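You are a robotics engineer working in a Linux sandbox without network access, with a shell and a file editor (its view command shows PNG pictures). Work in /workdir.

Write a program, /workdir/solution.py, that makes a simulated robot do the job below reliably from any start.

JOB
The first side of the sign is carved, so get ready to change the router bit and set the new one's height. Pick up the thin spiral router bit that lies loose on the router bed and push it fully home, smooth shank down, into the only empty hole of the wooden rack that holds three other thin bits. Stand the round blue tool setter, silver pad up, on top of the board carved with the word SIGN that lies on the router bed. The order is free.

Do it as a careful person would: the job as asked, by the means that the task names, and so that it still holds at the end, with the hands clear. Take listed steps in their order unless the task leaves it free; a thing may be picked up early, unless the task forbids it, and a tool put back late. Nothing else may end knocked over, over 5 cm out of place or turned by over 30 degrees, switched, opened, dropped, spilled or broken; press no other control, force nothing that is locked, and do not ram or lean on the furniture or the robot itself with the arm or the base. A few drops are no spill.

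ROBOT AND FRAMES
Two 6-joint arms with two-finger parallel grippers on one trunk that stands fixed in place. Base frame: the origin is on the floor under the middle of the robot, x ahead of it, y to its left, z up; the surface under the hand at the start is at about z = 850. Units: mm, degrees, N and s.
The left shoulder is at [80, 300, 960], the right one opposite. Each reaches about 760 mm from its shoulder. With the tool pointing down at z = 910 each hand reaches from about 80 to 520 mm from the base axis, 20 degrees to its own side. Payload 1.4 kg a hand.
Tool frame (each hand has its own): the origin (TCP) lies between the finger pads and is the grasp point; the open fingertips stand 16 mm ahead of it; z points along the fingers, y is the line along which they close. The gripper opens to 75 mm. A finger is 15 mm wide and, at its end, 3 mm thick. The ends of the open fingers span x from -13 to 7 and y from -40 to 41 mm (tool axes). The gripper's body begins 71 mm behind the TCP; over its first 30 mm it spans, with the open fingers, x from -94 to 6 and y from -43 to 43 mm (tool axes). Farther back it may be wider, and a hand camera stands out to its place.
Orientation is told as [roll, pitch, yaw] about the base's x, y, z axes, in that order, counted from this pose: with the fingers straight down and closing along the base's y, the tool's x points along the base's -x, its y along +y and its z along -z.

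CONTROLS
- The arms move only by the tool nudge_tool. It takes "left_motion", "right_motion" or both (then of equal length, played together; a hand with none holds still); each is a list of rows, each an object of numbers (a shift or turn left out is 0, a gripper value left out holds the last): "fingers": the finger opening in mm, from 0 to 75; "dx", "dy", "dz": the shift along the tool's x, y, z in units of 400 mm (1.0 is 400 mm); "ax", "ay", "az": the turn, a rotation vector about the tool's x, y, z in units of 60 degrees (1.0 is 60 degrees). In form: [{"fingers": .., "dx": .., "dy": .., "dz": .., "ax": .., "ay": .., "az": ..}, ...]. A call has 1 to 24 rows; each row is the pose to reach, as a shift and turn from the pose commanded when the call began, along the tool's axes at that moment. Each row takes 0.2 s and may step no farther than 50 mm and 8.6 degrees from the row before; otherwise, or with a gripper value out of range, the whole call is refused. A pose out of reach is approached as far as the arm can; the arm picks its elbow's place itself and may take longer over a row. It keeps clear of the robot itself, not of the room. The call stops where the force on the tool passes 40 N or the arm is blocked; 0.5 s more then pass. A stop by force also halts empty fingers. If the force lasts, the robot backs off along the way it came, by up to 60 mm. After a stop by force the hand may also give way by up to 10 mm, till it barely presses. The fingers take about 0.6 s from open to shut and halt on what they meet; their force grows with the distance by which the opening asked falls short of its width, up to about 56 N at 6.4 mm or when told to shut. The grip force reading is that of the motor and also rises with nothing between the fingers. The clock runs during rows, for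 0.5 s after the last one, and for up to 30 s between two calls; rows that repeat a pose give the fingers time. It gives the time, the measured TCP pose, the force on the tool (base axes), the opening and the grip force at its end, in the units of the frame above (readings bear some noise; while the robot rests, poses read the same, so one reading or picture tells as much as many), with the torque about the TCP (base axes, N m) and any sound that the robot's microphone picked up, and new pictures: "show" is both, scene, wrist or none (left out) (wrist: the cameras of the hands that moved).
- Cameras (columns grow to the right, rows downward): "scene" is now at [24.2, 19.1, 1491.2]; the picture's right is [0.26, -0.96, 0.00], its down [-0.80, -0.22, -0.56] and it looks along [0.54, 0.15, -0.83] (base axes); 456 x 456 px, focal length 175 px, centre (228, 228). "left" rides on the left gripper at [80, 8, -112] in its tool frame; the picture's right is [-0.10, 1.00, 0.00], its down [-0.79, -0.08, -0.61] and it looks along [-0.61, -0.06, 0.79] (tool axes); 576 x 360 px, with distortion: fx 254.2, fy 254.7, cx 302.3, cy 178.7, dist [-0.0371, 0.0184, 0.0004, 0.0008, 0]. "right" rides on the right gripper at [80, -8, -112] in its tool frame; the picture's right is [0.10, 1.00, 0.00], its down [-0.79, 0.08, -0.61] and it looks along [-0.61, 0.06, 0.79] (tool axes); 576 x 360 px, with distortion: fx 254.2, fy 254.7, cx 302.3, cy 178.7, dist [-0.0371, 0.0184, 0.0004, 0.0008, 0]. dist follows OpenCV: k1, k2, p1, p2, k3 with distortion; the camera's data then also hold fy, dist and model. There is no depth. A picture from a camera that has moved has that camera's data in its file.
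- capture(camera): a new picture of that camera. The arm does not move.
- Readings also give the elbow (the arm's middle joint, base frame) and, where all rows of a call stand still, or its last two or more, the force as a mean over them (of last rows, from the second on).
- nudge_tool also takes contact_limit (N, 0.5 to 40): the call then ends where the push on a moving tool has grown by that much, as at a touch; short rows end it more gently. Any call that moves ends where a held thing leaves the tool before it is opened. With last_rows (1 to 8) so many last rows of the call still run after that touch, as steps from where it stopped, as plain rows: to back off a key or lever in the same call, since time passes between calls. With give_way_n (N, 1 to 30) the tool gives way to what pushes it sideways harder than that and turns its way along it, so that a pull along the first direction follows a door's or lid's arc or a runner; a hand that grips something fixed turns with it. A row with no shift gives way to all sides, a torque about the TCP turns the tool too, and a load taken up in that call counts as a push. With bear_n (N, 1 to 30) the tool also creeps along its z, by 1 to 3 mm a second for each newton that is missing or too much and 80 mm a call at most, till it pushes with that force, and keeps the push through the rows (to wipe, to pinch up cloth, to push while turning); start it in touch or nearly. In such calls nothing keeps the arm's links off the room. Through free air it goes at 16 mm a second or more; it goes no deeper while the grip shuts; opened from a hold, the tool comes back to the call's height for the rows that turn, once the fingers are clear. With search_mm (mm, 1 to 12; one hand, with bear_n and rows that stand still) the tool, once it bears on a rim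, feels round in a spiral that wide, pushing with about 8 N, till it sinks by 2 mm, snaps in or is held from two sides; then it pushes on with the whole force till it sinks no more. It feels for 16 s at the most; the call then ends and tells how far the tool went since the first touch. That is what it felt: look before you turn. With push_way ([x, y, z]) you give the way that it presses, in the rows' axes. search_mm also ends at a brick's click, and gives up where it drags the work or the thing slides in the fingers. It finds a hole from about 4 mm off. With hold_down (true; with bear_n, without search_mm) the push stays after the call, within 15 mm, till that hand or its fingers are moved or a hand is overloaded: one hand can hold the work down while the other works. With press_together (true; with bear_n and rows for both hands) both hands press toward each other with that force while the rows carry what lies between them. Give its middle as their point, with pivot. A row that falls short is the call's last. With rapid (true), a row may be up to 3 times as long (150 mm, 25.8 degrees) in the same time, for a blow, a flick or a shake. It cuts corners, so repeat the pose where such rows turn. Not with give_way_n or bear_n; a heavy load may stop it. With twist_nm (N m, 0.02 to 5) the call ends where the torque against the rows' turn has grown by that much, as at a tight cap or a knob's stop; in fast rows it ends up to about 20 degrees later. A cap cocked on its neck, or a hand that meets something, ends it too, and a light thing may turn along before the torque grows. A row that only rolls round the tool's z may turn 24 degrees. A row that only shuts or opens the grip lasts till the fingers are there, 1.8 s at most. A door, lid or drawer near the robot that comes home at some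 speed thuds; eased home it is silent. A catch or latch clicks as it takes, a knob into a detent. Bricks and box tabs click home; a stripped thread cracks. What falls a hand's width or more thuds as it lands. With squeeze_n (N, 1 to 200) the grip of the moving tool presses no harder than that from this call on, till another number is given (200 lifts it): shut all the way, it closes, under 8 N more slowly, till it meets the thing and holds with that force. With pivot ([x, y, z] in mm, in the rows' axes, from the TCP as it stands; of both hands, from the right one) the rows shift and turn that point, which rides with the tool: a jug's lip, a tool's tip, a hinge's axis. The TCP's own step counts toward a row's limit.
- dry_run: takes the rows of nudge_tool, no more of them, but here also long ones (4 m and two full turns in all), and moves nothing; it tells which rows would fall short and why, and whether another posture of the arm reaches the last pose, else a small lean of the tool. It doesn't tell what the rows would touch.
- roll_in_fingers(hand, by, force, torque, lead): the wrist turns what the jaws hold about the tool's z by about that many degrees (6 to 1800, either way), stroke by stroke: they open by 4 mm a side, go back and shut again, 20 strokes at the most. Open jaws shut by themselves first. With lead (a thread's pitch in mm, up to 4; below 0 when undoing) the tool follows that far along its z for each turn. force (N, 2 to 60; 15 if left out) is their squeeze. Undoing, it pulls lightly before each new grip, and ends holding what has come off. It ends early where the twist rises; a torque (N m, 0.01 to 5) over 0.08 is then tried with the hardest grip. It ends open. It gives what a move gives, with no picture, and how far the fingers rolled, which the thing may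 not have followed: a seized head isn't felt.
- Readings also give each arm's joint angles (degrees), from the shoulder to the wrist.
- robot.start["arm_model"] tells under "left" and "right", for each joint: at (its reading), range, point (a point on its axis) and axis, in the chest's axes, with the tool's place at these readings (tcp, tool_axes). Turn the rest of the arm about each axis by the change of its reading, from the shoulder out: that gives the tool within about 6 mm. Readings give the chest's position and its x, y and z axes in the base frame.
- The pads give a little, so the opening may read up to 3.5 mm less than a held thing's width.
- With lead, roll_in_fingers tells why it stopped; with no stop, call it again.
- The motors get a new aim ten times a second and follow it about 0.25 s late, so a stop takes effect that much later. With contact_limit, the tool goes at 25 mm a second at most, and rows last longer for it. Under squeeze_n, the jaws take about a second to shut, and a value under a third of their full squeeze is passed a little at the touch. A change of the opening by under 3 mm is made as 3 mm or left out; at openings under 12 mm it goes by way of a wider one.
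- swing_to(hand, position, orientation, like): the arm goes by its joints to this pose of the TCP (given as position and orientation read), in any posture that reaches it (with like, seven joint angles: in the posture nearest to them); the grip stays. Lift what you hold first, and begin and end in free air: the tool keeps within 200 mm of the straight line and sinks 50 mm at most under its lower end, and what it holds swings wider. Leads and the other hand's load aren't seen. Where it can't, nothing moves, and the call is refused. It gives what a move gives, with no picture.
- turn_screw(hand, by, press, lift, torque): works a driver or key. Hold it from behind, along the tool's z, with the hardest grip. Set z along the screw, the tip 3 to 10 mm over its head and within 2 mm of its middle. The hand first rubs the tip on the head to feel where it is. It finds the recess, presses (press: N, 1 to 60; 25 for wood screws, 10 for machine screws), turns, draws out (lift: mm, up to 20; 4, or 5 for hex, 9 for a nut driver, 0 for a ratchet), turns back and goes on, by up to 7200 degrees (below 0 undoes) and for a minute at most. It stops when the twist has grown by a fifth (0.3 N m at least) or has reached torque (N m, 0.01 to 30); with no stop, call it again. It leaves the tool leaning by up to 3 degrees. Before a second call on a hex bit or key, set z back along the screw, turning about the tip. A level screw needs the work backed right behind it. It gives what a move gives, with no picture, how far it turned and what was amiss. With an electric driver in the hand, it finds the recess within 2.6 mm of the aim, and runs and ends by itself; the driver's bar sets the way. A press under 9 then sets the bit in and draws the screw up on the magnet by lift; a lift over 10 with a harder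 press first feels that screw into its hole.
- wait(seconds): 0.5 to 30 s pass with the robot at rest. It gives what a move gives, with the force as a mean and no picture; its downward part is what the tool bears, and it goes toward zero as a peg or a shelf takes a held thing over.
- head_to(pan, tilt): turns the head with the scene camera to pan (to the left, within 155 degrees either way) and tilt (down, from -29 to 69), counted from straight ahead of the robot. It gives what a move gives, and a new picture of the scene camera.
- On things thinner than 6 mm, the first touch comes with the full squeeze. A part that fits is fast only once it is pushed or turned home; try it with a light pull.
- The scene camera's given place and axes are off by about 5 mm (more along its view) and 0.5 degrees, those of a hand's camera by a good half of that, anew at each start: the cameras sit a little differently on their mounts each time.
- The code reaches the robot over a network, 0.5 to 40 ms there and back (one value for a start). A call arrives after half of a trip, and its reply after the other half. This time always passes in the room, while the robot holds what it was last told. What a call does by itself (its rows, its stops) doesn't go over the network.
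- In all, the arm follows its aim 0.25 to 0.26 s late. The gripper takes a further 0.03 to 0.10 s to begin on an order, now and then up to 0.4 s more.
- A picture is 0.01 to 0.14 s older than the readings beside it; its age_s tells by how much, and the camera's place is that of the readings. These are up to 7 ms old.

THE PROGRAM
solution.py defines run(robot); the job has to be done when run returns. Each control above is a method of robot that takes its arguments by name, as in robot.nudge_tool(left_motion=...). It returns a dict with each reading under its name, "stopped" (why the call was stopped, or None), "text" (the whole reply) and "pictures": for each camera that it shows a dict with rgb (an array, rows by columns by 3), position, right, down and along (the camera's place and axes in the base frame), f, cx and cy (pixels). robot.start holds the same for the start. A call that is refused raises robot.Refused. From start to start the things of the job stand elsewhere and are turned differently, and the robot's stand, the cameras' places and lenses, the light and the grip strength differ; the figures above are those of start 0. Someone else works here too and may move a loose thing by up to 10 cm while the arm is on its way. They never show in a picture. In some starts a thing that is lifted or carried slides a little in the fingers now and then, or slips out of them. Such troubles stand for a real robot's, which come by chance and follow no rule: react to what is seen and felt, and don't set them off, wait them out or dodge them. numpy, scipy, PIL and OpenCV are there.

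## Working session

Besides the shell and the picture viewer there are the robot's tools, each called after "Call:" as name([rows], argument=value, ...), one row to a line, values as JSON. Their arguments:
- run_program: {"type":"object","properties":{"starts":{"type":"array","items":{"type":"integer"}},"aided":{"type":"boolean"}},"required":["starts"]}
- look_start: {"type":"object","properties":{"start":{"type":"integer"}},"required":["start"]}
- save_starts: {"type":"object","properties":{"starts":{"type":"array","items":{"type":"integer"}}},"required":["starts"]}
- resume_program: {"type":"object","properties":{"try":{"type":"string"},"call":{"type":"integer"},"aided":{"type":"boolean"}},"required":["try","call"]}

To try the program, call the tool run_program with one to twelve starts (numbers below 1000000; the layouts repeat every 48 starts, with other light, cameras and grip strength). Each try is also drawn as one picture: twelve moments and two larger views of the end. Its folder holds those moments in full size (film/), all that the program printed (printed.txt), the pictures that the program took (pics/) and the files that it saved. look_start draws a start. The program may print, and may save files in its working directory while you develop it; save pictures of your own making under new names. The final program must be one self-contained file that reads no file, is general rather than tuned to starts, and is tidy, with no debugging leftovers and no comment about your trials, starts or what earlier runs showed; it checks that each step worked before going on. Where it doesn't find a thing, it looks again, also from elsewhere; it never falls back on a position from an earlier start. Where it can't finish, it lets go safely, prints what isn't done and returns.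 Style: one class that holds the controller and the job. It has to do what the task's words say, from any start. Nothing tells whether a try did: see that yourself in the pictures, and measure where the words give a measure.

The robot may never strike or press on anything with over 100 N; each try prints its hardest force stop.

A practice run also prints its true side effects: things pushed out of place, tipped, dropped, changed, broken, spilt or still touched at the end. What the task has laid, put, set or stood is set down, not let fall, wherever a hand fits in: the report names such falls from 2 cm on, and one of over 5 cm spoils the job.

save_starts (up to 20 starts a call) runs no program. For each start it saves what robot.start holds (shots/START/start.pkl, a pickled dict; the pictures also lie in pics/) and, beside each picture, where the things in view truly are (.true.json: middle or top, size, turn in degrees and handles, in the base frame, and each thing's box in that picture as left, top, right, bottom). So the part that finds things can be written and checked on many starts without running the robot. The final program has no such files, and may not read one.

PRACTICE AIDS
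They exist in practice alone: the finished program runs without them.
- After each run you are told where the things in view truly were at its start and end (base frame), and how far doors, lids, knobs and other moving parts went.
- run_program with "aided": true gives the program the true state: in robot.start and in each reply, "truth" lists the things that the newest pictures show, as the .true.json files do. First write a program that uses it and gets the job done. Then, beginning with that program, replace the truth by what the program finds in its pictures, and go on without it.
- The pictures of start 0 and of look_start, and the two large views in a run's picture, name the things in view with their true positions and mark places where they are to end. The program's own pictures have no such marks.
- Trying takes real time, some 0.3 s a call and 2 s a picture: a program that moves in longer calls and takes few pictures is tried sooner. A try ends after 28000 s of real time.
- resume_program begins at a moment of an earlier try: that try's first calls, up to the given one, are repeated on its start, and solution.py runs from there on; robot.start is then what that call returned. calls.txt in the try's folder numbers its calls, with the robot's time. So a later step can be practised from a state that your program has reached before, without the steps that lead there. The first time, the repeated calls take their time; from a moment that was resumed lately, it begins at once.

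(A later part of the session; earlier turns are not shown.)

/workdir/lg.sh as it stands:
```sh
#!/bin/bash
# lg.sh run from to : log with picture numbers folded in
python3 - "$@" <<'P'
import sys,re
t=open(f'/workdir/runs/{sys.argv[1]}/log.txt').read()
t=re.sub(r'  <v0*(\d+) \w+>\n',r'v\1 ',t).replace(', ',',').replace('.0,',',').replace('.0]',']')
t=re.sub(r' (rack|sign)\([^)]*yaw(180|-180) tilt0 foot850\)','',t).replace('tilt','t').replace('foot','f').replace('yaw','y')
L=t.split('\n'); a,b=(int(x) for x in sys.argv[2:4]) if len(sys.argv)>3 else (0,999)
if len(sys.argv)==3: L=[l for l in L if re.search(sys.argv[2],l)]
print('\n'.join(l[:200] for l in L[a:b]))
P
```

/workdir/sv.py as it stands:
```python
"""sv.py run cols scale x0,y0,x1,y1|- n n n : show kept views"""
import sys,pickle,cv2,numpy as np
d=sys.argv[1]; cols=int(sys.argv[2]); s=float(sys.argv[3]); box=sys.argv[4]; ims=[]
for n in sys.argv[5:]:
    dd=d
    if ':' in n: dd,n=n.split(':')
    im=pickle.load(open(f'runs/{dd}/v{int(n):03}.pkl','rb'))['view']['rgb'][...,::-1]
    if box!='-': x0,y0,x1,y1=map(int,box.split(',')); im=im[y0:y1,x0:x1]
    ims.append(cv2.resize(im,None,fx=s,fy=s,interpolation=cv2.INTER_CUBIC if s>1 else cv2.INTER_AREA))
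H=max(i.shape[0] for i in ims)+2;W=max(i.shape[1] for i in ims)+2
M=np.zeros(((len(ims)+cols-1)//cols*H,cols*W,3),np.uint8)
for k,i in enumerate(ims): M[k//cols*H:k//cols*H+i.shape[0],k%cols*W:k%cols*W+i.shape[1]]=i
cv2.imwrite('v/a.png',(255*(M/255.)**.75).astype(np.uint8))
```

Call:
run_program(starts=[19,23,26,30,38,39], aided=true)

```text
start 19: the program ran to its end; ended at 251 s after 227 calls; force stops 0; side effects: none; picture: runs/041_start19/film.png
truly, at the start (base frame, mm): spiral router bit middle [469.0, -180.0, 852.0], turned 90.0 degrees; front bit rack hole top [480.0, -278.0, 854.0], turned 180.0 degrees; tool setter middle [476.0, 45.0, 858.0], turned 101.0 degrees; carved sign middle [433.0, 386.0, 856.0], turned -175.0 degrees; engraving router bit middle [480.0, -306.0, 873.0], turned 180.0 degrees; bit rack middle [480.0, -320.0, 860.0], turned 180.0 degrees; ball-nose router bit middle [480.0, -334.0, 873.0], turned 180.0 degrees; tool setter pad middle [476.0, 45.0, 868.0], slid to -0.0 (shut 0.0, open 3.0); forward jog key middle [620.0, -453.0, 903.0], slid to -0.0 (shut 0.0, open 3.0); locating pin middle [610.0, -125.0, 876.0], turned -90.0 degrees; collet spanner middle [673.0, -348.0, 852.0], turned 0.0 degrees; hold-down clamp middle [661.0, 171.0, 860.0], turned 91.0 degrees; locating pin middle [640.0, -125.0, 876.0], turned -90.0 degrees; down jog key middle [616.0, -508.0, 903.0], slid to -0.0 (shut 0.0, open 3.0); pin block middle [655.0, -125.0, 860.0], turned -90.0 degrees; locating pin middle [670.0, -125.0, 876.0], turned -90.0 degrees
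truly, at the end (base frame, mm): front bit rack hole top [485.0, -280.0, 854.0], turned 178.0 degrees; tool setter middle [476.0, 45.0, 858.0], turned 101.0 degrees; carved sign middle [433.0, 386.0, 856.0], turned -175.0 degrees; fine router bit middle [482.0, -364.0, 873.0], turned 178.0 degrees; ball-nose router bit middle [483.0, -336.0, 873.0], turned 178.0 degrees; bit rack middle [483.0, -322.0, 860.0], turned 178.0 degrees; engraving router bit middle [484.0, -308.0, 873.0], turned 178.0 degrees; down jog key middle [616.0, -508.0, 903.0], slid to -0.0 (shut 0.0, open 3.0); forward jog key middle [620.0, -453.0, 903.0], slid to -0.0 (shut 0.0, open 3.0)
truly, parts that move: tool setter pad slides from 0 (shut) to 3 (open) mm: -0 at the start, -0 to -0 on the way, -0 at the end; forward jog key slides from 0 (shut) to 3 (open) mm: -0 at the start, -0 to -0 on the way, -0 at the end; down jog key slides from 0 (shut) to 3 (open) mm: -0 at the start, -0 to -0 on the way, -0 at the end; home key slides from 0 (shut) to 3 (open) mm: -0 at the start, -0 to -0 on the way, -0 at the end; program dial turns from 0 (shut) to 180 (open) degrees: 180 at the start, 180 to 180 on the way, 180 at the end; left jog key slides from 0 (shut) to 3 (open) mm: -0 at the start, -0 to -0 on the way, -0 at the end; right jog key slides from 0 (shut) to 3 (open) mm: -0 at the start, -0 to -0 on the way, -0 at the end; back jog key slides from 0 (shut) to 3 (open) mm: -0 at the start, -0 to -0 on the way, -0 at the end

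start 23: the program ran to its end; ended at 381 s after 346 calls; force stops 0; side effects: none; picture: runs/041_start23/film.png
truly, at the start (base frame, mm): front bit rack hole top [480.0, -328.0, 854.0], turned 180.0 degrees; tool setter middle [472.0, -2.0, 858.0], turned -61.0 degrees; carved sign middle [556.0, 287.0, 856.0], turned 104.0 degrees; bit rack middle [480.0, -370.0, 860.0], turned 180.0 degrees; pin block middle [655.0, -175.0, 860.0], turned -90.0 degrees; collet spanner middle [673.0, -398.0, 852.0], turned 0.0 degrees; forward jog key middle [620.0, -503.0, 903.0], slid to -0.0 (shut 0.0, open 3.0); left jog key middle [645.0, -476.0, 903.0], slid to -0.0 (shut 0.0, open 3.0); tool setter pad middle [472.0, -2.0, 868.0], slid to -0.0 (shut 0.0, open 3.0); wing nut middle [659.0, 121.0, 876.0], turned -90.0 degrees; hold-down clamp middle [661.0, 121.0, 860.0], turned 91.0 degrees; clamp bolt middle [659.0, 121.0, 863.0], turned -90.0 degrees; down jog key middle [616.0, -558.0, 903.0], slid to -0.0 (shut 0.0, open 3.0); right jog key middle [645.0, -530.0, 903.0], slid to -0.0 (shut 0.0, open 3.0); back jog key middle [670.0, -503.0, 903.0], slid to -0.0 (shut 0.0, open 3.0); marker pen middle [744.0, -278.0, 859.0], turned -84.0 degrees
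truly, at the end (base frame, mm): spiral router bit middle [480.0, -330.0, 873.0], turned 177.0 degrees; front bit rack hole top [480.0, -330.0, 854.0], turned -179.0 degrees; tool setter middle [472.0, -2.0, 858.0], turned -61.0 degrees; carved sign middle [556.0, 287.0, 856.0], turned 104.0 degrees; fine router bit middle [481.0, -414.0, 873.0], turned -179.0 degrees; ball-nose router bit middle [481.0, -386.0, 873.0], turned -179.0 degrees; engraving router bit middle [480.0, -358.0, 873.0], turned -179.0 degrees; bit rack middle [481.0, -372.0, 860.0], turned -179.0 degrees
truly, parts that move: forward jog key slides from 0 (shut) to 3 (open) mm: -0 at the start, -0 to -0 on the way, -0 at the end; left jog key slides from 0 (shut) to 3 (open) mm: -0 at the start, -0 to -0 on the way, -0 at the end; tool setter pad slides from 0 (shut) to 3 (open) mm: -0 at the start, -0 to -0 on the way, -0 at the end; down jog key slides from 0 (shut) to 3 (open) mm: -0 at the start, -0 to -0 on the way, -0 at the end; right jog key slides from 0 (shut) to 3 (open) mm: -0 at the start, -0 to -0 on the way, -0 at the end; back jog key slides from 0 (shut) to 3 (open) mm: -0 at the start, -0 to -0 on the way, -0 at the end; home key slides from 0 (shut) to 3 (open) mm: -0 at the start, -0 to -0 on the way, -0 at the end; up jog key slides from 0 (shut) to 3 (open) mm: -0 at the start, -0 to -0 on the way, -0 at the end

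start 26: the program ran to its end; ended at 342 s after 310 calls; force stops 0; side effects: none; picture: runs/041_start26/film.png
truly, at the start (base frame, mm): spiral router bit middle [469.0, -180.0, 852.0], turned 90.0 degrees; front bit rack hole top [480.0, -278.0, 854.0], turned 180.0 degrees; tool setter middle [573.0, 109.0, 858.0], turned 115.0 degrees; carved sign middle [533.0, 435.0, 856.0], turned -94.0 degrees; engraving router bit middle [480.0, -306.0, 873.0], turned 180.0 degrees; bit rack middle [480.0, -320.0, 860.0], turned 180.0 degrees; ball-nose router bit middle [480.0, -334.0, 873.0], turned 180.0 degrees; tool setter pad middle [573.0, 109.0, 868.0], slid to -0.0 (shut 0.0, open 3.0); forward jog key middle [620.0, -453.0, 903.0], slid to -0.0 (shut 0.0, open 3.0); locating pin middle [610.0, -125.0, 876.0], turned -90.0 degrees; collet spanner middle [673.0, -348.0, 852.0], turned 0.0 degrees; hold-down clamp middle [661.0, 171.0, 860.0], turned 91.0 degrees; down jog key middle [616.0, -508.0, 903.0], slid to -0.0 (shut 0.0, open 3.0); locating pin middle [640.0, -125.0, 876.0], turned -90.0 degrees; right jog key middle [645.0, -480.0, 903.0], slid to -0.0 (shut 0.0, open 3.0); pin block middle [655.0, -125.0, 860.0], turned -90.0 degrees
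truly, at the end (base frame, mm): spiral router bit middle [482.0, -280.0, 873.0], turned -87.0 degrees; front bit rack hole top [481.0, -280.0, 854.0], turned 180.0 degrees; tool setter middle [573.0, 109.0, 858.0], turned 115.0 degrees; carved sign middle [533.0, 435.0, 856.0], turned -94.0 degrees; fine router bit middle [481.0, -364.0, 873.0], turned 180.0 degrees; ball-nose router bit middle [481.0, -336.0, 873.0], turned 180.0 degrees; bit rack middle [481.0, -322.0, 860.0], turned 180.0 degrees; engraving router bit middle [481.0, -308.0, 873.0], turned 180.0 degrees; down jog key middle [616.0, -508.0, 903.0], slid to -0.0 (shut 0.0, open 3.0); forward jog key middle [620.0, -453.0, 903.0], slid to -0.0 (shut 0.0, open 3.0)
truly, parts that move: tool setter pad slides from 0 (shut) to 3 (open) mm: -0 at the start, -0 to -0 on the way, -0 at the end; forward jog key slides from 0 (shut) to 3 (open) mm: -0 at the start, -0 to -0 on the way, -0 at the end; down jog key slides from 0 (shut) to 3 (open) mm: -0 at the start, -0 to -0 on the way, -0 at the end; right jog key slides from 0 (shut) to 3 (open) mm: -0 at the start, -0 to -0 on the way, -0 at the end; program dial turns from 0 (shut) to 180 (open) degrees: 180 at the start, 180 to 180 on the way, 180 at the end; home key slides from 0 (shut) to 3 (open) mm: -0 at the start, -0 to -0 on the way, -0 at the end; left jog key slides from 0 (shut) to 3 (open) mm: -0 at the start, -0 to -0 on the way, -0 at the end; back jog key slides from 0 (shut) to 3 (open) mm: -0 at the start, -0 to -0 on the way, -0 at the end

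start 30: the program ran to its end; ended at 296 s after 275 calls; force stops 0; side effects: none; picture: runs/041_start30/film.png
truly, at the start (base frame, mm): spiral router bit middle [469.0, -180.0, 852.0], turned 90.0 degrees; front bit rack hole top [480.0, -278.0, 854.0], turned 180.0 degrees; tool setter middle [504.0, 187.0, 858.0], turned -14.0 degrees; carved sign middle [449.0, 417.0, 856.0], turned 49.0 degrees; engraving router bit middle [480.0, -306.0, 873.0], turned 180.0 degrees; bit rack middle [480.0, -320.0, 860.0], turned 180.0 degrees; ball-nose router bit middle [480.0, -334.0, 873.0], turned 180.0 degrees; tool setter pad middle [504.0, 187.0, 868.0], slid to -0.0 (shut 0.0, open 3.0); forward jog key middle [620.0, -453.0, 903.0], slid to -0.0 (shut 0.0, open 3.0); left jog key middle [645.0, -426.0, 903.0], slid to -0.0 (shut 0.0, open 3.0); locating pin middle [610.0, -125.0, 876.0], turned -90.0 degrees; collet spanner middle [673.0, -348.0, 852.0], turned 0.0 degrees; hold-down clamp middle [661.0, 171.0, 860.0], turned 91.0 degrees; down jog key middle [616.0, -508.0, 903.0], slid to -0.0 (shut 0.0, open 3.0); locating pin middle [640.0, -125.0, 876.0], turned -90.0 degrees; right jog key middle [645.0, -480.0, 903.0], slid to -0.0 (shut 0.0, open 3.0)
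truly, at the end (base frame, mm): spiral router bit middle [488.0, -280.0, 873.0], turned -161.0 degrees; front bit rack hole top [488.0, -280.0, 854.0], turned 177.0 degrees; tool setter middle [504.0, 187.0, 858.0], turned -14.0 degrees; carved sign middle [449.0, 417.0, 856.0], turned 49.0 degrees; fine router bit middle [483.0, -364.0, 873.0], turned 177.0 degrees; ball-nose router bit middle [484.0, -336.0, 873.0], turned 177.0 degrees; bit rack middle [485.0, -322.0, 860.0], turned 177.0 degrees; engraving router bit middle [486.0, -308.0, 873.0], turned 177.0 degrees; forward jog key middle [620.0, -453.0, 903.0], slid to -0.0 (shut 0.0, open 3.0); down jog key middle [616.0, -508.0, 903.0], slid to -0.0 (shut 0.0, open 3.0)
truly, parts that move: tool setter pad slides from 0 (shut) to 3 (open) mm: -0 at the start, -0 to -0 on the way, -0 at the end; forward jog key slides from 0 (shut) to 3 (open) mm: -0 at the start, -0 to -0 on the way, -0 at the end; left jog key slides from 0 (shut) to 3 (open) mm: -0 at the start, -0 to -0 on the way, -0 at the end; down jog key slides from 0 (shut) to 3 (open) mm: -0 at the start, -0 to -0 on the way, -0 at the end; right jog key slides from 0 (shut) to 3 (open) mm: -0 at the start, -0 to -0 on the way, -0 at the end; home key slides from 0 (shut) to 3 (open) mm: -0 at the start, -0 to -0 on the way, -0 at the end; up jog key slides from 0 (shut) to 3 (open) mm: -0 at the start, -0 to -0 on the way, -0 at the end; back jog key slides from 0 (shut) to 3 (open) mm: -0 at the start, -0 to -0 on the way, -0 at the end

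start 38: the program ran to its end; ended at 248 s after 227 calls; force stops 0; side effects: none; picture: runs/041_start38/film.png
truly, at the start (base frame, mm): front bit rack hole top [530.0, -278.0, 854.0], turned 180.0 degrees; tool setter middle [509.0, 18.0, 858.0], turned -82.0 degrees; carved sign middle [561.0, 361.0, 856.0], turned -178.0 degrees; bit rack middle [530.0, -320.0, 860.0], turned 180.0 degrees; tool setter pad middle [509.0, 18.0, 868.0], slid to -0.0 (shut 0.0, open 3.0); forward jog key middle [670.0, -453.0, 903.0], slid to -0.0 (shut 0.0, open 3.0); locating pin middle [660.0, -125.0, 876.0], turned -90.0 degrees; collet spanner middle [723.0, -348.0, 852.0], turned 0.0 degrees; wing nut middle [709.0, 171.0, 876.0], turned -90.0 degrees; hold-down clamp middle [711.0, 171.0, 860.0], turned 91.0 degrees; locating pin middle [690.0, -125.0, 876.0], turned -90.0 degrees; down jog key middle [666.0, -508.0, 903.0], slid to -0.0 (shut 0.0, open 3.0); pin block middle [705.0, -125.0, 860.0], turned -90.0 degrees; locating pin middle [720.0, -125.0, 876.0], turned -90.0 degrees; program dial middle [685.0, -565.0, 909.0], turned to 180.0 degrees (shut 0.0, open 180.0); marker pen middle [794.0, -228.0, 859.0], turned -84.0 degrees
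truly, at the end (base frame, mm): spiral router bit middle [531.0, -279.0, 873.0], turned 92.0 degrees; front bit rack hole top [531.0, -279.0, 854.0], turned 180.0 degrees; tool setter middle [509.0, 18.0, 858.0], turned -82.0 degrees; carved sign middle [561.0, 361.0, 856.0], turned -178.0 degrees; fine router bit middle [531.0, -363.0, 873.0], turned 180.0 degrees; ball-nose router bit middle [531.0, -335.0, 873.0], turned 180.0 degrees; bit rack middle [531.0, -321.0, 860.0], turned 180.0 degrees; engraving router bit middle [531.0, -307.0, 873.0], turned 180.0 degrees
truly, parts that move: tool setter pad slides from 0 (shut) to 3 (open) mm: -0 at the start, -0 to -0 on the way, -0 at the end; forward jog key slides from 0 (shut) to 3 (open) mm: -0 at the start, -0 to -0 on the way, -0 at the end; down jog key slides from 0 (shut) to 3 (open) mm: -0 at the start, -0 to -0 on the way, -0 at the end; program dial turns from 0 (shut) to 180 (open) degrees: 180 at the start, 180 to 180 on the way, 180 at the end; pause key slides from 0 (shut) to 3 (open) mm: -0 at the start, -0 to -0 on the way, -0 at the end; start key slides from 0 (shut) to 3 (open) mm: -0 at the start, -0 to -0 on the way, -0 at the end; power switch turns from 0 (shut) to 90 (open) degrees: 0 at the start, 0 to 0 on the way, 0 at the end; emergency stop button slides from 0 (shut) to 8 (open) mm: 0 at the start, 0 to 0 on the way, 0 at the end

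start 39: the program ran to its end; ended at 452 s after 405 calls; force stops 0; side effects: bit rack was pushed out of place; picture: runs/041_start39/film.png
truly, at the start (base frame, mm): spiral router bit middle [419.0, -230.0, 852.0], turned 90.0 degrees; front bit rack hole top [430.0, -328.0, 854.0], turned 180.0 degrees; tool setter middle [342.0, 134.0, 858.0], turned -67.0 degrees; carved sign middle [421.0, 388.0, 856.0], turned -116.0 degrees; bit rack middle [430.0, -370.0, 860.0], turned 180.0 degrees; ball-nose router bit middle [430.0, -384.0, 873.0], turned 180.0 degrees; fine router bit middle [430.0, -412.0, 873.0], turned 180.0 degrees; tool setter pad middle [342.0, 134.0, 868.0], slid to -0.0 (shut 0.0, open 3.0); pin block middle [605.0, -175.0, 860.0], turned -90.0 degrees; collet spanner middle [623.0, -398.0, 852.0], turned 0.0 degrees; left jog key middle [595.0, -476.0, 903.0], slid to -0.0 (shut 0.0, open 3.0); forward jog key middle [570.0, -503.0, 903.0], slid to -0.0 (shut 0.0, open 3.0); wing nut middle [609.0, 121.0, 876.0], turned -90.0 degrees; hold-down clamp middle [611.0, 121.0, 860.0], turned 91.0 degrees; clamp bolt middle [609.0, 121.0, 863.0], turned -90.0 degrees; back jog key middle [620.0, -503.0, 903.0], slid to -0.0 (shut 0.0, open 3.0)
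truly, at the end (base frame, mm): front bit rack hole top [512.0, -350.0, 854.0], turned 148.0 degrees; tool setter middle [342.0, 134.0, 858.0], turned -67.0 degrees; carved sign middle [421.0, 388.0, 856.0], turned -116.0 degrees; fine router bit middle [467.0, -421.0, 873.0], turned 171.0 degrees; ball-nose router bit middle [482.0, -398.0, 873.0], turned 170.0 degrees; bit rack middle [490.0, -386.0, 860.0], turned 148.0 degrees; engraving router bit middle [497.0, -373.0, 873.0], turned 170.0 degrees; forward jog key middle [570.0, -503.0, 903.0], slid to -0.0 (shut 0.0, open 3.0); down jog key middle [566.0, -558.0, 903.0], slid to -0.0 (shut 0.0, open 3.0); tool setter pad middle [342.0, 134.0, 868.0], slid to -0.0 (shut 0.0, open 3.0); left jog key middle [595.0, -476.0, 903.0], slid to -0.0 (shut 0.0, open 3.0); right jog key middle [595.0, -530.0, 903.0], slid to -0.0 (shut 0.0, open 3.0); program dial middle [585.0, -615.0, 909.0], turned to 180.0 degrees (shut 0.0, open 180.0); back jog key middle [620.0, -503.0, 903.0], slid to -0.0 (shut 0.0, open 3.0)
truly, parts that move: tool setter pad slides from 0 (shut) to 3 (open) mm: -0 at the start, -0 to -0 on the way, -0 at the end; left jog key slides from 0 (shut) to 3 (open) mm: -0 at the start, -0 to -0 on the way, -0 at the end; forward jog key slides from 0 (shut) to 3 (open) mm: -0 at the start, -0 to -0 on the way, -0 at the end; back jog key slides from 0 (shut) to 3 (open) mm: -0 at the start, -0 to -0 on the way, -0 at the end; right jog key slides from 0 (shut) to 3 (open) mm: -0 at the start, -0 to -0 on the way, -0 at the end; down jog key slides from 0 (shut) to 3 (open) mm: -0 at the start, -0 to -0 on the way, -0 at the end; home key slides from 0 (shut) to 3 (open) mm: -0 at the start, -0 to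 -0 on the way, -0 at the end; program dial turns from 0 (shut) to 180 (open) degrees: 180 at the start, 180 to 180 on the way, 180 at the end
Not done: the spiral bit is not home in the rack (the rack is not seen under the bit).
```

```bash
cd /workdir && python3 sm.py 041 | sed 's/slid [^|]*| //g' | cut -c1-700; ./lg.sh 041_start39 '\] (at bit|pinched|resting|dipped|laid|trouble)|plain|TROUBLE|rest off' | sed 's/\[-*[0-9.]*,-[0-9.]*,-*[0-9.]*\] w/w/' | cut -c1-150 | head -40
```

```text
041_start19 p | p | rest 11.0/8 h2.5/3 | oh 6.6/8 tail -2.3,0.7 | oh 6.3/6 tail -5.3,1.9 | rest 10.6/9 h2.8/2 | rest 13.9/13 h2.8/2 | oh 14.0/13 tail -4.8,2.3 | oh 13.8/13 tail -3.2,6.1 | IN#2 at -0.5,-0.7 h-0.4 | d16.9 (0.0,-0.0) | height 24.0 | [247s] [485, -280, 873, -178, 180] [483, -322, 178]
041_start23 p | p | rest 12.1/13 h2.4/1 | oh 13.8/13 tail -9.5,6.0 | oh 13.6/13 tail -2.9,5.5 | IN#10 at 1.1,-0.0 h4.6 | d16.6 (-0.1,-0.4) | height 25.0 | [376s] [464, -278, 916, 176, 176] [481, -372, -179]
041_start26 !!the fingers didn't get astride the bit | p | rest 12.8/12 h2.9/3 | oh 11.2/12 tail -7.0,1.5 | oh 11.7/12 tail 0.1,4.7 | IN#8 at 0.4,-0.6 h-1.6 | d16.4 (0.1,-0.5) | height 24.0 | [338s] [482, -280, 873, -87, 180] [481, -322, 180]
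041_start30 p | p | p | rest 11.6/7 h3.2/4 | oh 8.5/7 tail -4.0,1.2 | oh 6.6/7 tail 2.8,4.9 | oh 6.0/7 tail 2.5,4.8 | oh 7.2/6 tail -5.0,0.7 | rest 12.4/10 h1.7/2 | oh 11.5/10 tail -4.5,2.1 | oh 11.1/10 tail 1.0,4.8 | oh 10.9/10 tail 1.2,6.1 | IN#2 at 1.1,0.0 h-5.2 | d16.5 (0.0,-0.2) | height 25.0 | [291s] [488, -280, 873, -161, 180] [485, -322, 177]
041_start38 p | p | rest 12.1/12 h2.2/2 | oh 12.1/12 tail -8.1,2.0 | oh 12.8/12 tail 0.2,5.7 | IN#3 at 0.0,0.2 h-0.1 | d16.6 (0.3,-0.2) | height 24.0 | [243s] [531, -279, 873, 92, 180] [531, -321, 180]
041_start39 !!the fingers didn't get astride the bit | p | rest 12.8/8 h2.8/1 | oh 8.7/7 tail -5.8,2.6 | oh 6.0/7 tail 3.9,4.3 | oh 8.2/6 tail -1.5,5.2 | oh 8.2/6 tail 4.4,6.8 | oh 7.4/5 tail 0.1,2.8 | oh 6.8/3 tail 1.0,2.9 | oh 6.1/0 tail 2.4,3.2 | !!the fingers didn't get round the flutes | p | rest 15.1/-5 h3.4/2 | rest 17.1/-7 h3.6/2 | rest 17.2/-10 h5.7/3 | !!the rack is not seen under the bit
v7  [55s] at bit ft [407.3,-234.4,848.3] w 37.8  bit(378,-287,851 y-75 t90 f849)
TROUBLE the fingers didn't get astride the bit
 [55s] trouble ft [407.3,-234.4,848.3] w 37.8  bit(378,-287,851 y-75 t90 f849)
v14  [95s] at bit ft [367.3,-291.3,847.4] w 37.8  bit(378,-287,851 y-75 t90 f849)
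 [97s] pinched ft [367.6,-291.5,847.4] w 1.6  bit(379,-288,851 y-72 t90 f849)
rest off [-40.5,-1.5,45.8]
 [102s] resting ft [382.4,-322,909.8] w 1.6  bit(393,-320,914 y-88 t89 f911)
rest off [-14.05,-3.36,13.46]
 [105s] resting ft [408,-323.4,878.5] w 1.6  bit(419,-324,882 y-90 t90 f880)
rest off [-12.78,-0.28,2.84]
 [114s] resting ft [410.2,-320.9,867.6] w 1.6  bit(421,-320,871 y-90 t89 f869)
 [116s] dipped ft [408.9,-320.1,866.2] w 20.3  bit(422,-320,871 y-90 t90 f869)
 [132s] dipped ft [404.4,-320.1,863.2] w 20.3  bit(422,-320,871 y-90 t90 f869)
 [151s] dipped ft [411.3,-321.3,862.6] w 20.3  bit(426,-321,871 y-92 t90 f869) rack(433,-371,860 y178 t0 f850)
 [155s] dipped ft [410.9,-321.4,860.6] w 20.7  bit(428,-323,871 y-90 t90 f869) rack(435,-372,860 y177 t0 f850)
 [173s] dipped ft [419.9,-321.7,864.4] w 20.7  bit(432,-324,871 y-92 t90 f869) rack(438,-373,860 y175 t0 f850)
 [192s] dipped ft [424.1,-321.8,864.4] w 20.7  bit(437,-324,871 y-94 t90 f869) rack(441,-374,860 y173 t0 f850)
 [217s] dipped ft [436.8,-322.4,863.7] w 20.7  bit(450,-326,871 y-98 t90 f869) rack(451,-376,860 y169 t0 f850)
TROUBLE the fingers didn't get round the flutes
 [239s] trouble ft [444.5,-322,862.5] w 1.6  bit(460,-322,872 y-91 t88 f869) rack(456,-377,860 y165 t0 f850)
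 [272s] laid ft [327.5,-220.1,879.5] w 16.0  bit(348,-213,851 y-72 t90 f849) rack(456,-377,860 y165 t0 f850)
v30  [313s] at bit ft [337.6,-219,847.7] w 37.8  bit(348,-213,851 y-72 t90 f849) rack(456,-377,860 y165 t0 f850)
 [315s] pinched ft [340.6,-219,848.4] w 1.6  bit(350,-215,851 y-74 t90 f849) rack(456,-377,860 y165 t0 f850)
rest off [-40.4,-2.1,42.2]
 [320s] resting ft [420.8,-318.7,907.1] w 1.6  bit(431,-320,910 y-106 t89 f908) rack(456,-377,860 y165 t0 f850)
rest off [-15.64,-3.43,15.61]
 [323s] resting ft [444.8,-326.5,880.6] w 1.6  bit(455,-328,883 y-106 t91 f881) rack(456,-377,860 y165 t0 f850)
rest off [-15.07,-2.2,3.43]
 [336s] resting ft [450.8,-324.1,868.2] w 1.6  bit(461,-328,872 y-107 t88 f869) rack(457,-377,860 y165 t0 f850)
rest off [-17.05,-2.36,3.63]
 [349s] resting ft [458.1,-323,867.6] w 1.6  bit(469,-328,872 y-111 t86 f869) rack(463,-377,860 y161 t0 f850)
rest off [-17.24,-1.68,5.69]
 [366s] resting ft [465.6,-322.2,867] w 1.6  bit(477,-327,873 y-116 t83 f868) rack(468,-377,862 y158 t7 f850)
rest off [-33.7,-9.4,10.9]
 [384s] resting ft [474,-322.2,865.2] w 1.6  bit(486,-329,874 y-123 t76 f867) rack(474,-378,862 y156 t5 f850)
TROUBLE the rack is not seen under the bit
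 [406s] trouble ft [500.5,-331.5,862.4] w 1.6  bit(513,-342,872 y-136 t86 f869) rack(490,-386,860 y146 t1 f850)
 [447s] laid ft [329.5,-221.1,882.2] w 16.0  bit(346,-213,851 y-71 t90 f849) rack(490,-386,860 y148 t0 f850)
```

```bash
cd /workdir && for r in 040_start39 041_start39; do echo $r; grep -B0 -A1 "^range" runs/$r/log.txt | grep -B1 right | grep range | tr '\n' ';'; echo; ./lg.sh $r 'refit|lying|pinched' | head -12 | cut -c1-150; done; python3 sv.py 041_start39 3 1 - 17 18 21
```

```text
040_start39
range 0.97 147.418;range 0.947 147.419;
lying [[3.67,1.82,-5.51],[-24.25,1.14,19.9]]
 [136s] pinched ft [407.6,-232.5,848] [-0.3,-39,0.7] w 1.6  bit(419,-231,852 y92 t90 f850)
v18 refit [[431.8,-372.2,866.1],[0.55,0.63,0.66,-0.02],[0.66,0.66,0.64,0.36],-0.045] [1.13,1.14]
v19 refit [[432.4,-370,866.8],[0.46,0.61,0.61,-0.15],[0.51,0.5,0.48,0.29],-0.033] [1.69,0.96]
v20 refit [[432.6,-370.6,866.2],[0.36,0.57,0.56,-0.16],[0.31,0.4,0.36,0.15],-0.024] [1.76,0.93]
v21 refit [[432.1,-370.4,866.4],[0.33,0.56,0.55,-0.35],[0.25,0.37,0.39,0.06],-0.025] [1.86,0.86]
v22 refit [[432.7,-370.6,866.2],[0.24,0.56,0.52,-0.7],[0.1,0.27,0.3,-0.01],-0.028] [2.02,0.95]
v23 refit [[432.7,-371,866.4],[0.19,0.51,0.53,-0.98],[0.41,0.38,0.43,0.05],-0.025] [1.27,1.19]
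lying [[-3.8,0.1,-5],[-32.8,-0.1,19.5]]
 [175s] pinched ft [402.4,-320.1,861.3] [-1.4,-39,0.3] w 1.6  bit(418,-320,871 y90 t90 f869)
refit [[433.7,-371,875.1],[0.41,0.57,0.57,-0.06],[0.7,0.69,0.65,0.55],-0.04] [-0.85,2.16]
v25 refit [[432.7,-372.8,873.6],[0.42,0.52,0.62,-0],[0.65,0.71,0.67,-0],-0.038] [-0.73,1.58]
041_start39
range 0.971 147.418;range 0.862 147.592;range 0.569 159.752;
lying [[5.39,1.46,-7.09],[-22.48,0.52,18.44]]
 [97s] pinched ft [367.6,-291.5,847.4] [0.4,-38.9,15] w 1.6  bit(379,-288,851 y-72 t90 f849)
v15 refit [[432.2,-372.8,866],[0.52,0.63,0.63,-0.01],[0.65,0.67,0.68,0.34],-0.044] [1.18,1.38]
v16 refit [[432.5,-370.3,866.9],[0.44,0.58,0.6,-0.74],[0.42,0.55,0.57,0.27],-0.031] [1.82,0.88]
v17 refit [[433.3,-371,866.3],[0.32,0.54,0.53,-0.22],[0.18,0.33,0.45,0.13],-0.022] [2.11,0.72]
v18 refit [[431.8,-370,866.9],[0.27,0.54,0.55,-0.15],[0.25,0.38,0.44,0.11],-0.022] [1.81,0.55]
v19 refit [[433.1,-371.4,865.8],[0.27,0.5,0.5,-1.77],[0.16,0.25,0.26,-0.23],-0.024] [2.03,1.06]
v20 refit [[435.6,-372.1,866.1],[0.2,0.51,0.52,-1.09],[0.23,0.33,0.29,-0.07],-0.025] [1.87,0.84]
v21 refit [[438.9,-373.7,865.9],[0.19,0.49,0.48,-0.47],[0.12,0.14,0.22,-1.95],-0.025] [2.12,1.24]
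v22 refit [[441.6,-373.8,865.8],[0.24,0.51,0.52,-1.54],[0.26,0.27,0.35,-1.69],-0.024] [2.09,1.16]
v23 refit [[444,-375,865.8],[0.24,0.52,0.52,-0],[0.13,0.18,0.26,-0.04],-0.026] [2.37,1]
v24 refit [[453.4,-376.3,865.5],[0.18,0.38,0.49,-0],[0.07,0.09,0.07,-0],-0.023] [2.5,0.98]
```

View /workdir/v/a.png

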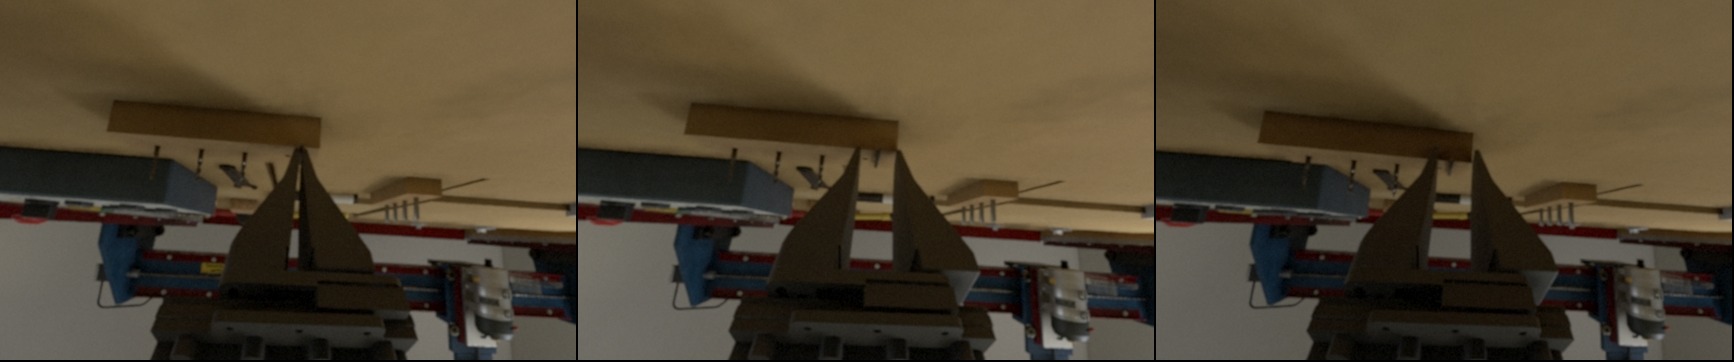

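```bash
cd /workdir && wc -l src/*.py && cat mk.sh && cat src/a_vision.py
```

```text
  247 src/a_vision.py
  234 src/b_vision.py
   50 src/c_arm.py
  734 src/d_job.py
    4 src/only_bit.py
   35 src/x_deep.py
   32 src/x_peck.py
   26 src/z_dev.py
 1362 total
#!/bin/bash
cat src/a_vision.py src/b_vision.py src/c_arm.py > core.py
if [ "$1" = final ]; then cat core.py src/d_job.py | grep -vE '^\s*(log|rep|keep)\(' > solution.py
else cat core.py src/d_job.py src/z_dev.py $1 > solution.py; fi
python3 -c "import ast;ast.parse(open('solution.py').read())"
"""Racks the loose router bit and stands the tool setter on the carved sign.

The left hand moves the setter. The right hand pinches the bit near its cutting end and swings it upright against the
bed's front edge, so that the hand's camera sees both the shank's end and the hole while the bit is lowered.
"""
from itertools import product

import cv2
import numpy as np
from scipy.optimize import least_squares
from scipy.spatial.transform import Rotation
from scipy.special import ndtr

UP = np.array([0.0, 0.0, 1.0])
BED = 850.0
RACK = np.array([122.0, 40.0, 20.0])
SLOTS = np.array([-42.0, -14.0, 14.0, 42.0])
BIT_OUT = 22.0
BIT_LENGTH, BIT_RADIUS, UNSEEN_END = 38.0, 1.6, 2.8
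FLUTE_PITCHES = np.array([4.6, 5.2])
HOLE_DEPTH, HOLE_RADIUS = 16.0, 2.0
SIGN = np.array([221.0, 192.0, 12.0])
SETTER_RINGS = np.array([[27.0, 0.0], [27.0, 9.0], [21.0, 16.0], [17.0, 20.0]])

TOOL_DOWN = np.diag([-1.0, 1.0, -1.0])
JOINTS = [0, 1, 3, 4, 5, 6]
JOINT_MARGIN = np.array([5.0, 5.0, 19.0, 4.0, 5.0, 5.0])
FINGERTIP = np.array([5.6, 0.0, 16.0])
CAMERA_CORNER = np.array([97.0, 0.0, -99.0])
CLEAR_HEIGHT = BED + 85.0
PARKING = {"left": ([170.0, 470.0, 1000.0], 60.0), "right": ([190.0, -460.0, 1000.0], -55.0)}
PICK_LEAN, PINCH_AT, OVERHANG, EASED_GRIP, PECKS = 38.0, 7.0, 13.0, 15.0, 24


def unit(v):
    return np.asarray(v, float) / np.linalg.norm(v)


def turn(vector):
    """Rotation matrix of a rotation vector in degrees."""
    return Rotation.from_rotvec(np.array(vector, float), degrees=True).as_matrix()


def turn_of(matrix):
    return Rotation.from_matrix(matrix).as_rotvec(degrees=True)


def blur(image, sigma):
    return cv2.GaussianBlur(image, (0, 0), sigma)


def make_view(picture):
    """A picture freed of distortion, with its lens K, axes R and place t."""
    K = np.array([[picture["f"], 0, picture["cx"]], [0, picture.get("fy", picture["f"]), picture["cy"]], [0, 0, 1.0]])
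    rgb = np.asarray(picture["rgb"], np.float32)
    if "dist" in picture:
        maps = cv2.initUndistortRectifyMap(K, np.array(picture["dist"], float), None, K, rgb.shape[1::-1], cv2.CV_32FC1)
        rgb = cv2.remap(rgb, *maps, cv2.INTER_CUBIC, borderMode=cv2.BORDER_REPLICATE).clip(0, 255)
    R = Rotation.from_matrix(np.array([picture["right"], picture["down"], picture["along"]], float).T).as_matrix()
    soft = blur(rgb, 1.0)
    chroma = soft[..., 0] - soft[..., 2]
    hue = (soft[..., 1] - soft[..., 2]) / np.maximum(chroma, 1)
    wood = (chroma > 0.3 * soft[..., 0]) & (chroma > 25) & (hue > 0.35) & (hue < 0.85)
    return dict(rgb=rgb, K=K, R=R, t=np.array(picture["position"], float), hue=hue, wood=wood, hidden=np.zeros_like(wood))


def project(view, points):
    p = (np.asarray(points, float) - view["t"]) @ view["R"] @ view["K"].T
    return p[..., :2] / np.maximum(p[..., 2:], 1e-3)


def rays(view, pixels):
    pixels = np.asarray(pixels, float)
    return np.concatenate([pixels, np.ones_like(pixels[..., :1])], -1) @ np.linalg.inv(view["K"]).T @ view["R"].T


def on_level(view, pixels, z):
    d = rays(view, pixels)
    return view["t"] + d * (z - view["t"][2]) / np.minimum(d[..., 2:], -1e-3)


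def plan(view, image, z, centre, half, step, yaw=0.0):
    """The image as seen from above on the level z, and the place of each of its cells."""
    k = np.arange(-half, half + step / 2, step)
    grid = np.stack([*np.meshgrid(k, k), np.zeros((len(k), len(k)))], -1) @ turn(UP * yaw).T + [centre[0], centre[1], z]
    uv = project(view, grid).astype(np.float32)
    return cv2.remap(image.astype(np.float32), uv, None, cv2.INTER_LINEAR), grid


def find_boards(view, size, tint, centre, half, seen=0.6):
    """Boards of this size whose wood is yellower (tint 1) or redder (tint -1) than all round them.

    Gives (contrast, middle of the top, yaw of the long side), the clearest first."""
    if view["wood"].sum() < 500:
        return []
    step, rim = max(2.0, size[1] / 25), 14.0
    weight = cv2.erode((view["wood"] & ~view["hidden"]).astype(np.float32), np.ones((3, 3)))
    value = np.clip(tint * (view["hue"] - np.median(view["hue"][view["wood"]])), -0.1, 0.1) * weight
    layers = np.dstack([value, weight])
    found = []
    for yaw in range(0, 180, 5):
        top, grid = plan(view, layers, BED + 0.75 * size[2], centre, half + size[0] / 2 + 2 * rim, step, yaw)

        def box(length, width, x, y):
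            mean = cv2.blur(top, (int(length / step) | 1, int(width / step) | 1))
            mean = np.roll(mean, (-round(y / step), -round(x / step)), (0, 1))
            return mean[..., 0] / np.maximum(mean[..., 1], 0.05), mean[..., 1]

        inside, share = box(size[0], size[1], 0, 0)
        sides = [box(rim, size[1], s * (size[0] + rim + 8) / 2, 0) for s in (-1, 1)]
        sides += [box(size[0], rim, 0, s * (size[1] + rim + 8) / 2) for s in (-1, 1)]
        steps = np.array([np.where(part > 0.25, inside - outside, 0.0) for outside, part in sides])
        score = (steps.min(0) + steps.mean(0)) / 2 * np.clip((share - seen) / 0.1, 0, 1)
        score[np.linalg.norm(grid[..., :2] - centre[:2], axis=-1) > half] = 0
        peaks = (score == cv2.dilate(score, np.ones((9, 9)))) & (score > 0.008)
        found += [(float(s), np.array([p[0], p[1], BED + size[2]]), float(yaw)) for s, p in zip(score[peaks], grid[peaks])]
    boards = []
    for board in sorted(found, key=lambda b: -b[0]):
        if all(np.linalg.norm(board[1] - other[1]) > 0.6 * size[0] for other in boards):
            boards.append(board)
    return boards


def darkness(view, size=13):
    """How much darker than the wood round them thin things are, from 0 to 1."""
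    level = view["rgb"][..., 0] + view["rgb"][..., 1]
    shape = cv2.getStructuringElement(cv2.MORPH_ELLIPSE, (size, size))
    ground = blur(cv2.morphologyEx(blur(level, 1.0), cv2.MORPH_CLOSE, shape), 1.0)
    return 1 - level / np.maximum(ground, 20)


def segment_distance(points, a, b):
    along = np.clip((points - a) @ (b - a) / max((b - a) @ (b - a), 1e-9), 0, 1)
    return np.linalg.norm(points - a - along[:, None] * (b - a), axis=1)


def explain(columns, values):
    """What is left of the values after the best mix of the columns, and that mix."""
    A = np.array(columns).T
    mix = np.linalg.solve(A.T @ A + 1e-3 * np.eye(A.shape[1]), A.T @ values)
    return values - A @ mix, mix


def fit_board(view, size, middle, axes, slots=(), filled=None):
    """Fits a board's outline to the picture, and the holes at these slots along it with the bits that stand in them.

    middle and axes are a guess of the top's middle and the board's axes; filled tells which holes hold a bit, if that
    is known. Gives the fitted pose, how dark each hole is and how much of a bit stands in each."""
    rgb, K, hidden = view["rgb"], view["K"], view["hidden"]
    dark = darkness(view)
    chroma = rgb[..., 0] - rgb[..., 2]
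    wood = cv2.morphologyEx(view["wood"].astype(np.uint8), cv2.MORPH_CLOSE, np.ones((9, 9)))
    usable = ~hidden & (cv2.erode(wood, np.ones((3, 3))) > 0)
    if usable.sum() < 2000:
        return None
    tint = (rgb[..., 1] - rgb[..., 2] - np.median(view["hue"][usable]) * chroma) / np.median(chroma[usable])
    ring = np.array([[1, 1, 0], [-1, 1, 0], [-1, -1, 0], [1, -1, 0]]) * size / 2
    faces = [ring] + [np.array([p, p - size[2] * UP, q - size[2] * UP, q]) for p, q in zip(ring, np.roll(ring, -1, 0))]
    slots = np.outer(slots, [1, 0, 0])
    pose = lambda x: (middle + x[:3], turn(x[3:]) @ axes)

    def pixels_near(x, outlines, width, mask):
        origin, R = pose(x)
        canvas = np.zeros(mask.shape, np.uint8)
        for outline in outlines:
            line = np.round(project(view, origin + outline @ R.T)).clip(-2000, 2000).astype(np.int32)
            cv2.polylines(canvas, [line], True, 1, int(width))
        v, u = np.nonzero((canvas > 0) & mask)
        return np.column_stack([u, v]).astype(float), (v, u)

    def face_columns(x, uv, shown, sigma):
        origin, R = pose(x)
        ramp = (uv - uv.mean(0)) / 100
        columns = [np.ones(len(uv)), ramp[:, 0], ramp[:, 1]]
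        for face in shown:
            quad = project(view, origin + face @ R.T)
            edge = np.roll(quad, -1, 0) - quad
            normal = np.column_stack([edge[:, 1], -edge[:, 0]]) / (np.linalg.norm(edge, axis=1)[:, None] + 1e-9)
            c = ndtr((uv @ normal.T - (quad * normal).sum(1)) / sigma)
            cover = np.maximum(c[:, 0] + c[:, 2] - 1, 0) * np.maximum(c[:, 1] + c[:, 3] - 1, 0)
            columns += [cover] + ([cover * ramp[:, 0], cover * ramp[:, 1]] if face is ring else [])
        return columns

    def bit_columns(x, uv, sigma, filled):
        origin, R = pose(x)
        eye, d = (view["t"] - origin) @ R, rays(view, uv) @ R
        flat = eye[:2] - d[:, :2] * eye[2] / np.minimum(d[:, 2:], -1e-3)
        soft = sigma * np.linalg.norm(eye) / K[0, 0]
        cover = lambda r, radius: ndtr((radius - r) / soft) - ndtr((-radius - r) / soft)
        columns = [np.ones(len(uv))]
        for slot, has_bit in zip(slots[:, :2], filled):
            lower = cover(np.linalg.norm(flat - slot, axis=1), HOLE_RADIUS)
            columns.append(lower)
            for height in (7, 14, 20) if has_bit else ():
                end = eye[:2] + (slot - eye[:2]) * eye[2] / (eye[2] - height)
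                upper = np.maximum(cover(segment_distance(flat, slot, end), 1.5), lower)
                columns.append(upper - lower)
                lower = upper
        return columns

    x, mix, every = np.zeros(6), np.zeros((0, 4)), [True] * len(slots)
    holds = every if filled is None else filled
    for sigma in (5.0, 2.5, 2.0, 1.1, 1.1):
        origin, R = pose(x)
        with_bits = len(slots) > 0 and sigma <= 2
        shown = [f for f in faces if np.cross(f[1] - f[0], f[2] - f[1]) @ ((view["t"] - origin) @ R - f[0]) > 0]
        extra = np.sqrt(max(sigma ** 2 - 1.0, 0.2))
        share = np.maximum(blur(usable.astype(np.float32), extra), 1e-3)
        edge_uv, edge_at = pixels_near(x, shown, 4 * sigma + 6, usable)
        stems = [np.array([s, s + UP * BIT_OUT * has_bit]) for s, has_bit in zip(slots, holds)]
        stem_uv, stem_at = pixels_near(x, stems, 4 * sigma + 10, ~hidden)
        if len(edge_uv) < 300 or len(stem_uv) < 15 * len(slots):
            return None
        thin = max(1, int(sigma))
        edge_uv, edge_value = edge_uv[::thin], (blur(tint * usable, extra) / share)[edge_at][::thin]
        stem_value = blur(dark, extra)[stem_at]
        crease_uv, crease_at = pixels_near(x, [face[[0, 3]] for face in shown if face is not ring], 3 * sigma + 4, usable)
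        light = blur(rgb[..., 0], extra)[crease_at] / np.median(rgb[..., 0][usable])

        def misfit(x):
            parts = [explain(face_columns(x, edge_uv, shown, sigma), edge_value)[0] / 0.03]
            if with_bits:
                parts.append(explain(bit_columns(x, stem_uv, sigma, holds), stem_value)[0] / 0.12)
            if with_bits and len(light) > 50:
                parts.append(explain(face_columns(x, crease_uv, shown, sigma), light)[0] / 0.1)
            return np.concatenate(parts + [x[2:5] / ([6.0, 3.0, 3.0] if sigma <= 2 else [2.0, 0.7, 0.7])])

        x = least_squares(lambda y: misfit(y - 100), x + 100, diff_step=2e-4, max_nfev=12, xtol=1e-4).x - 100
        if with_bits:
            probe_uv, probe_at = pixels_near(x, [np.array([s, s + UP * BIT_OUT]) for s in slots], 14, ~hidden)
            if len(probe_uv) < 60:
                return None
            mix = explain(bit_columns(x, probe_uv, sigma, every), blur(dark, extra)[probe_at])[1][1:].reshape(-1, 4)
            if filled is None:
                holds = list(mix[:, 1:3].mean(1) > 0.2)
    origin, R = pose(x)
    contrast = explain(face_columns(x, edge_uv, shown, sigma), edge_value)[1][3]
    return dict(middle=origin, axes=R, holes=mix[:, 0], stems=mix[:, 1:3].mean(1), tint=contrast)


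def as_board(middle, yaw):
    return dict(middle=middle, axes=turn(UP * yaw))


def levelling(board):
    """The turn that takes the error of the arm's readings out of a view, told from a board that lies level."""
    return turn(np.degrees(np.cross(board["axes"][:, 2], UP)))
```

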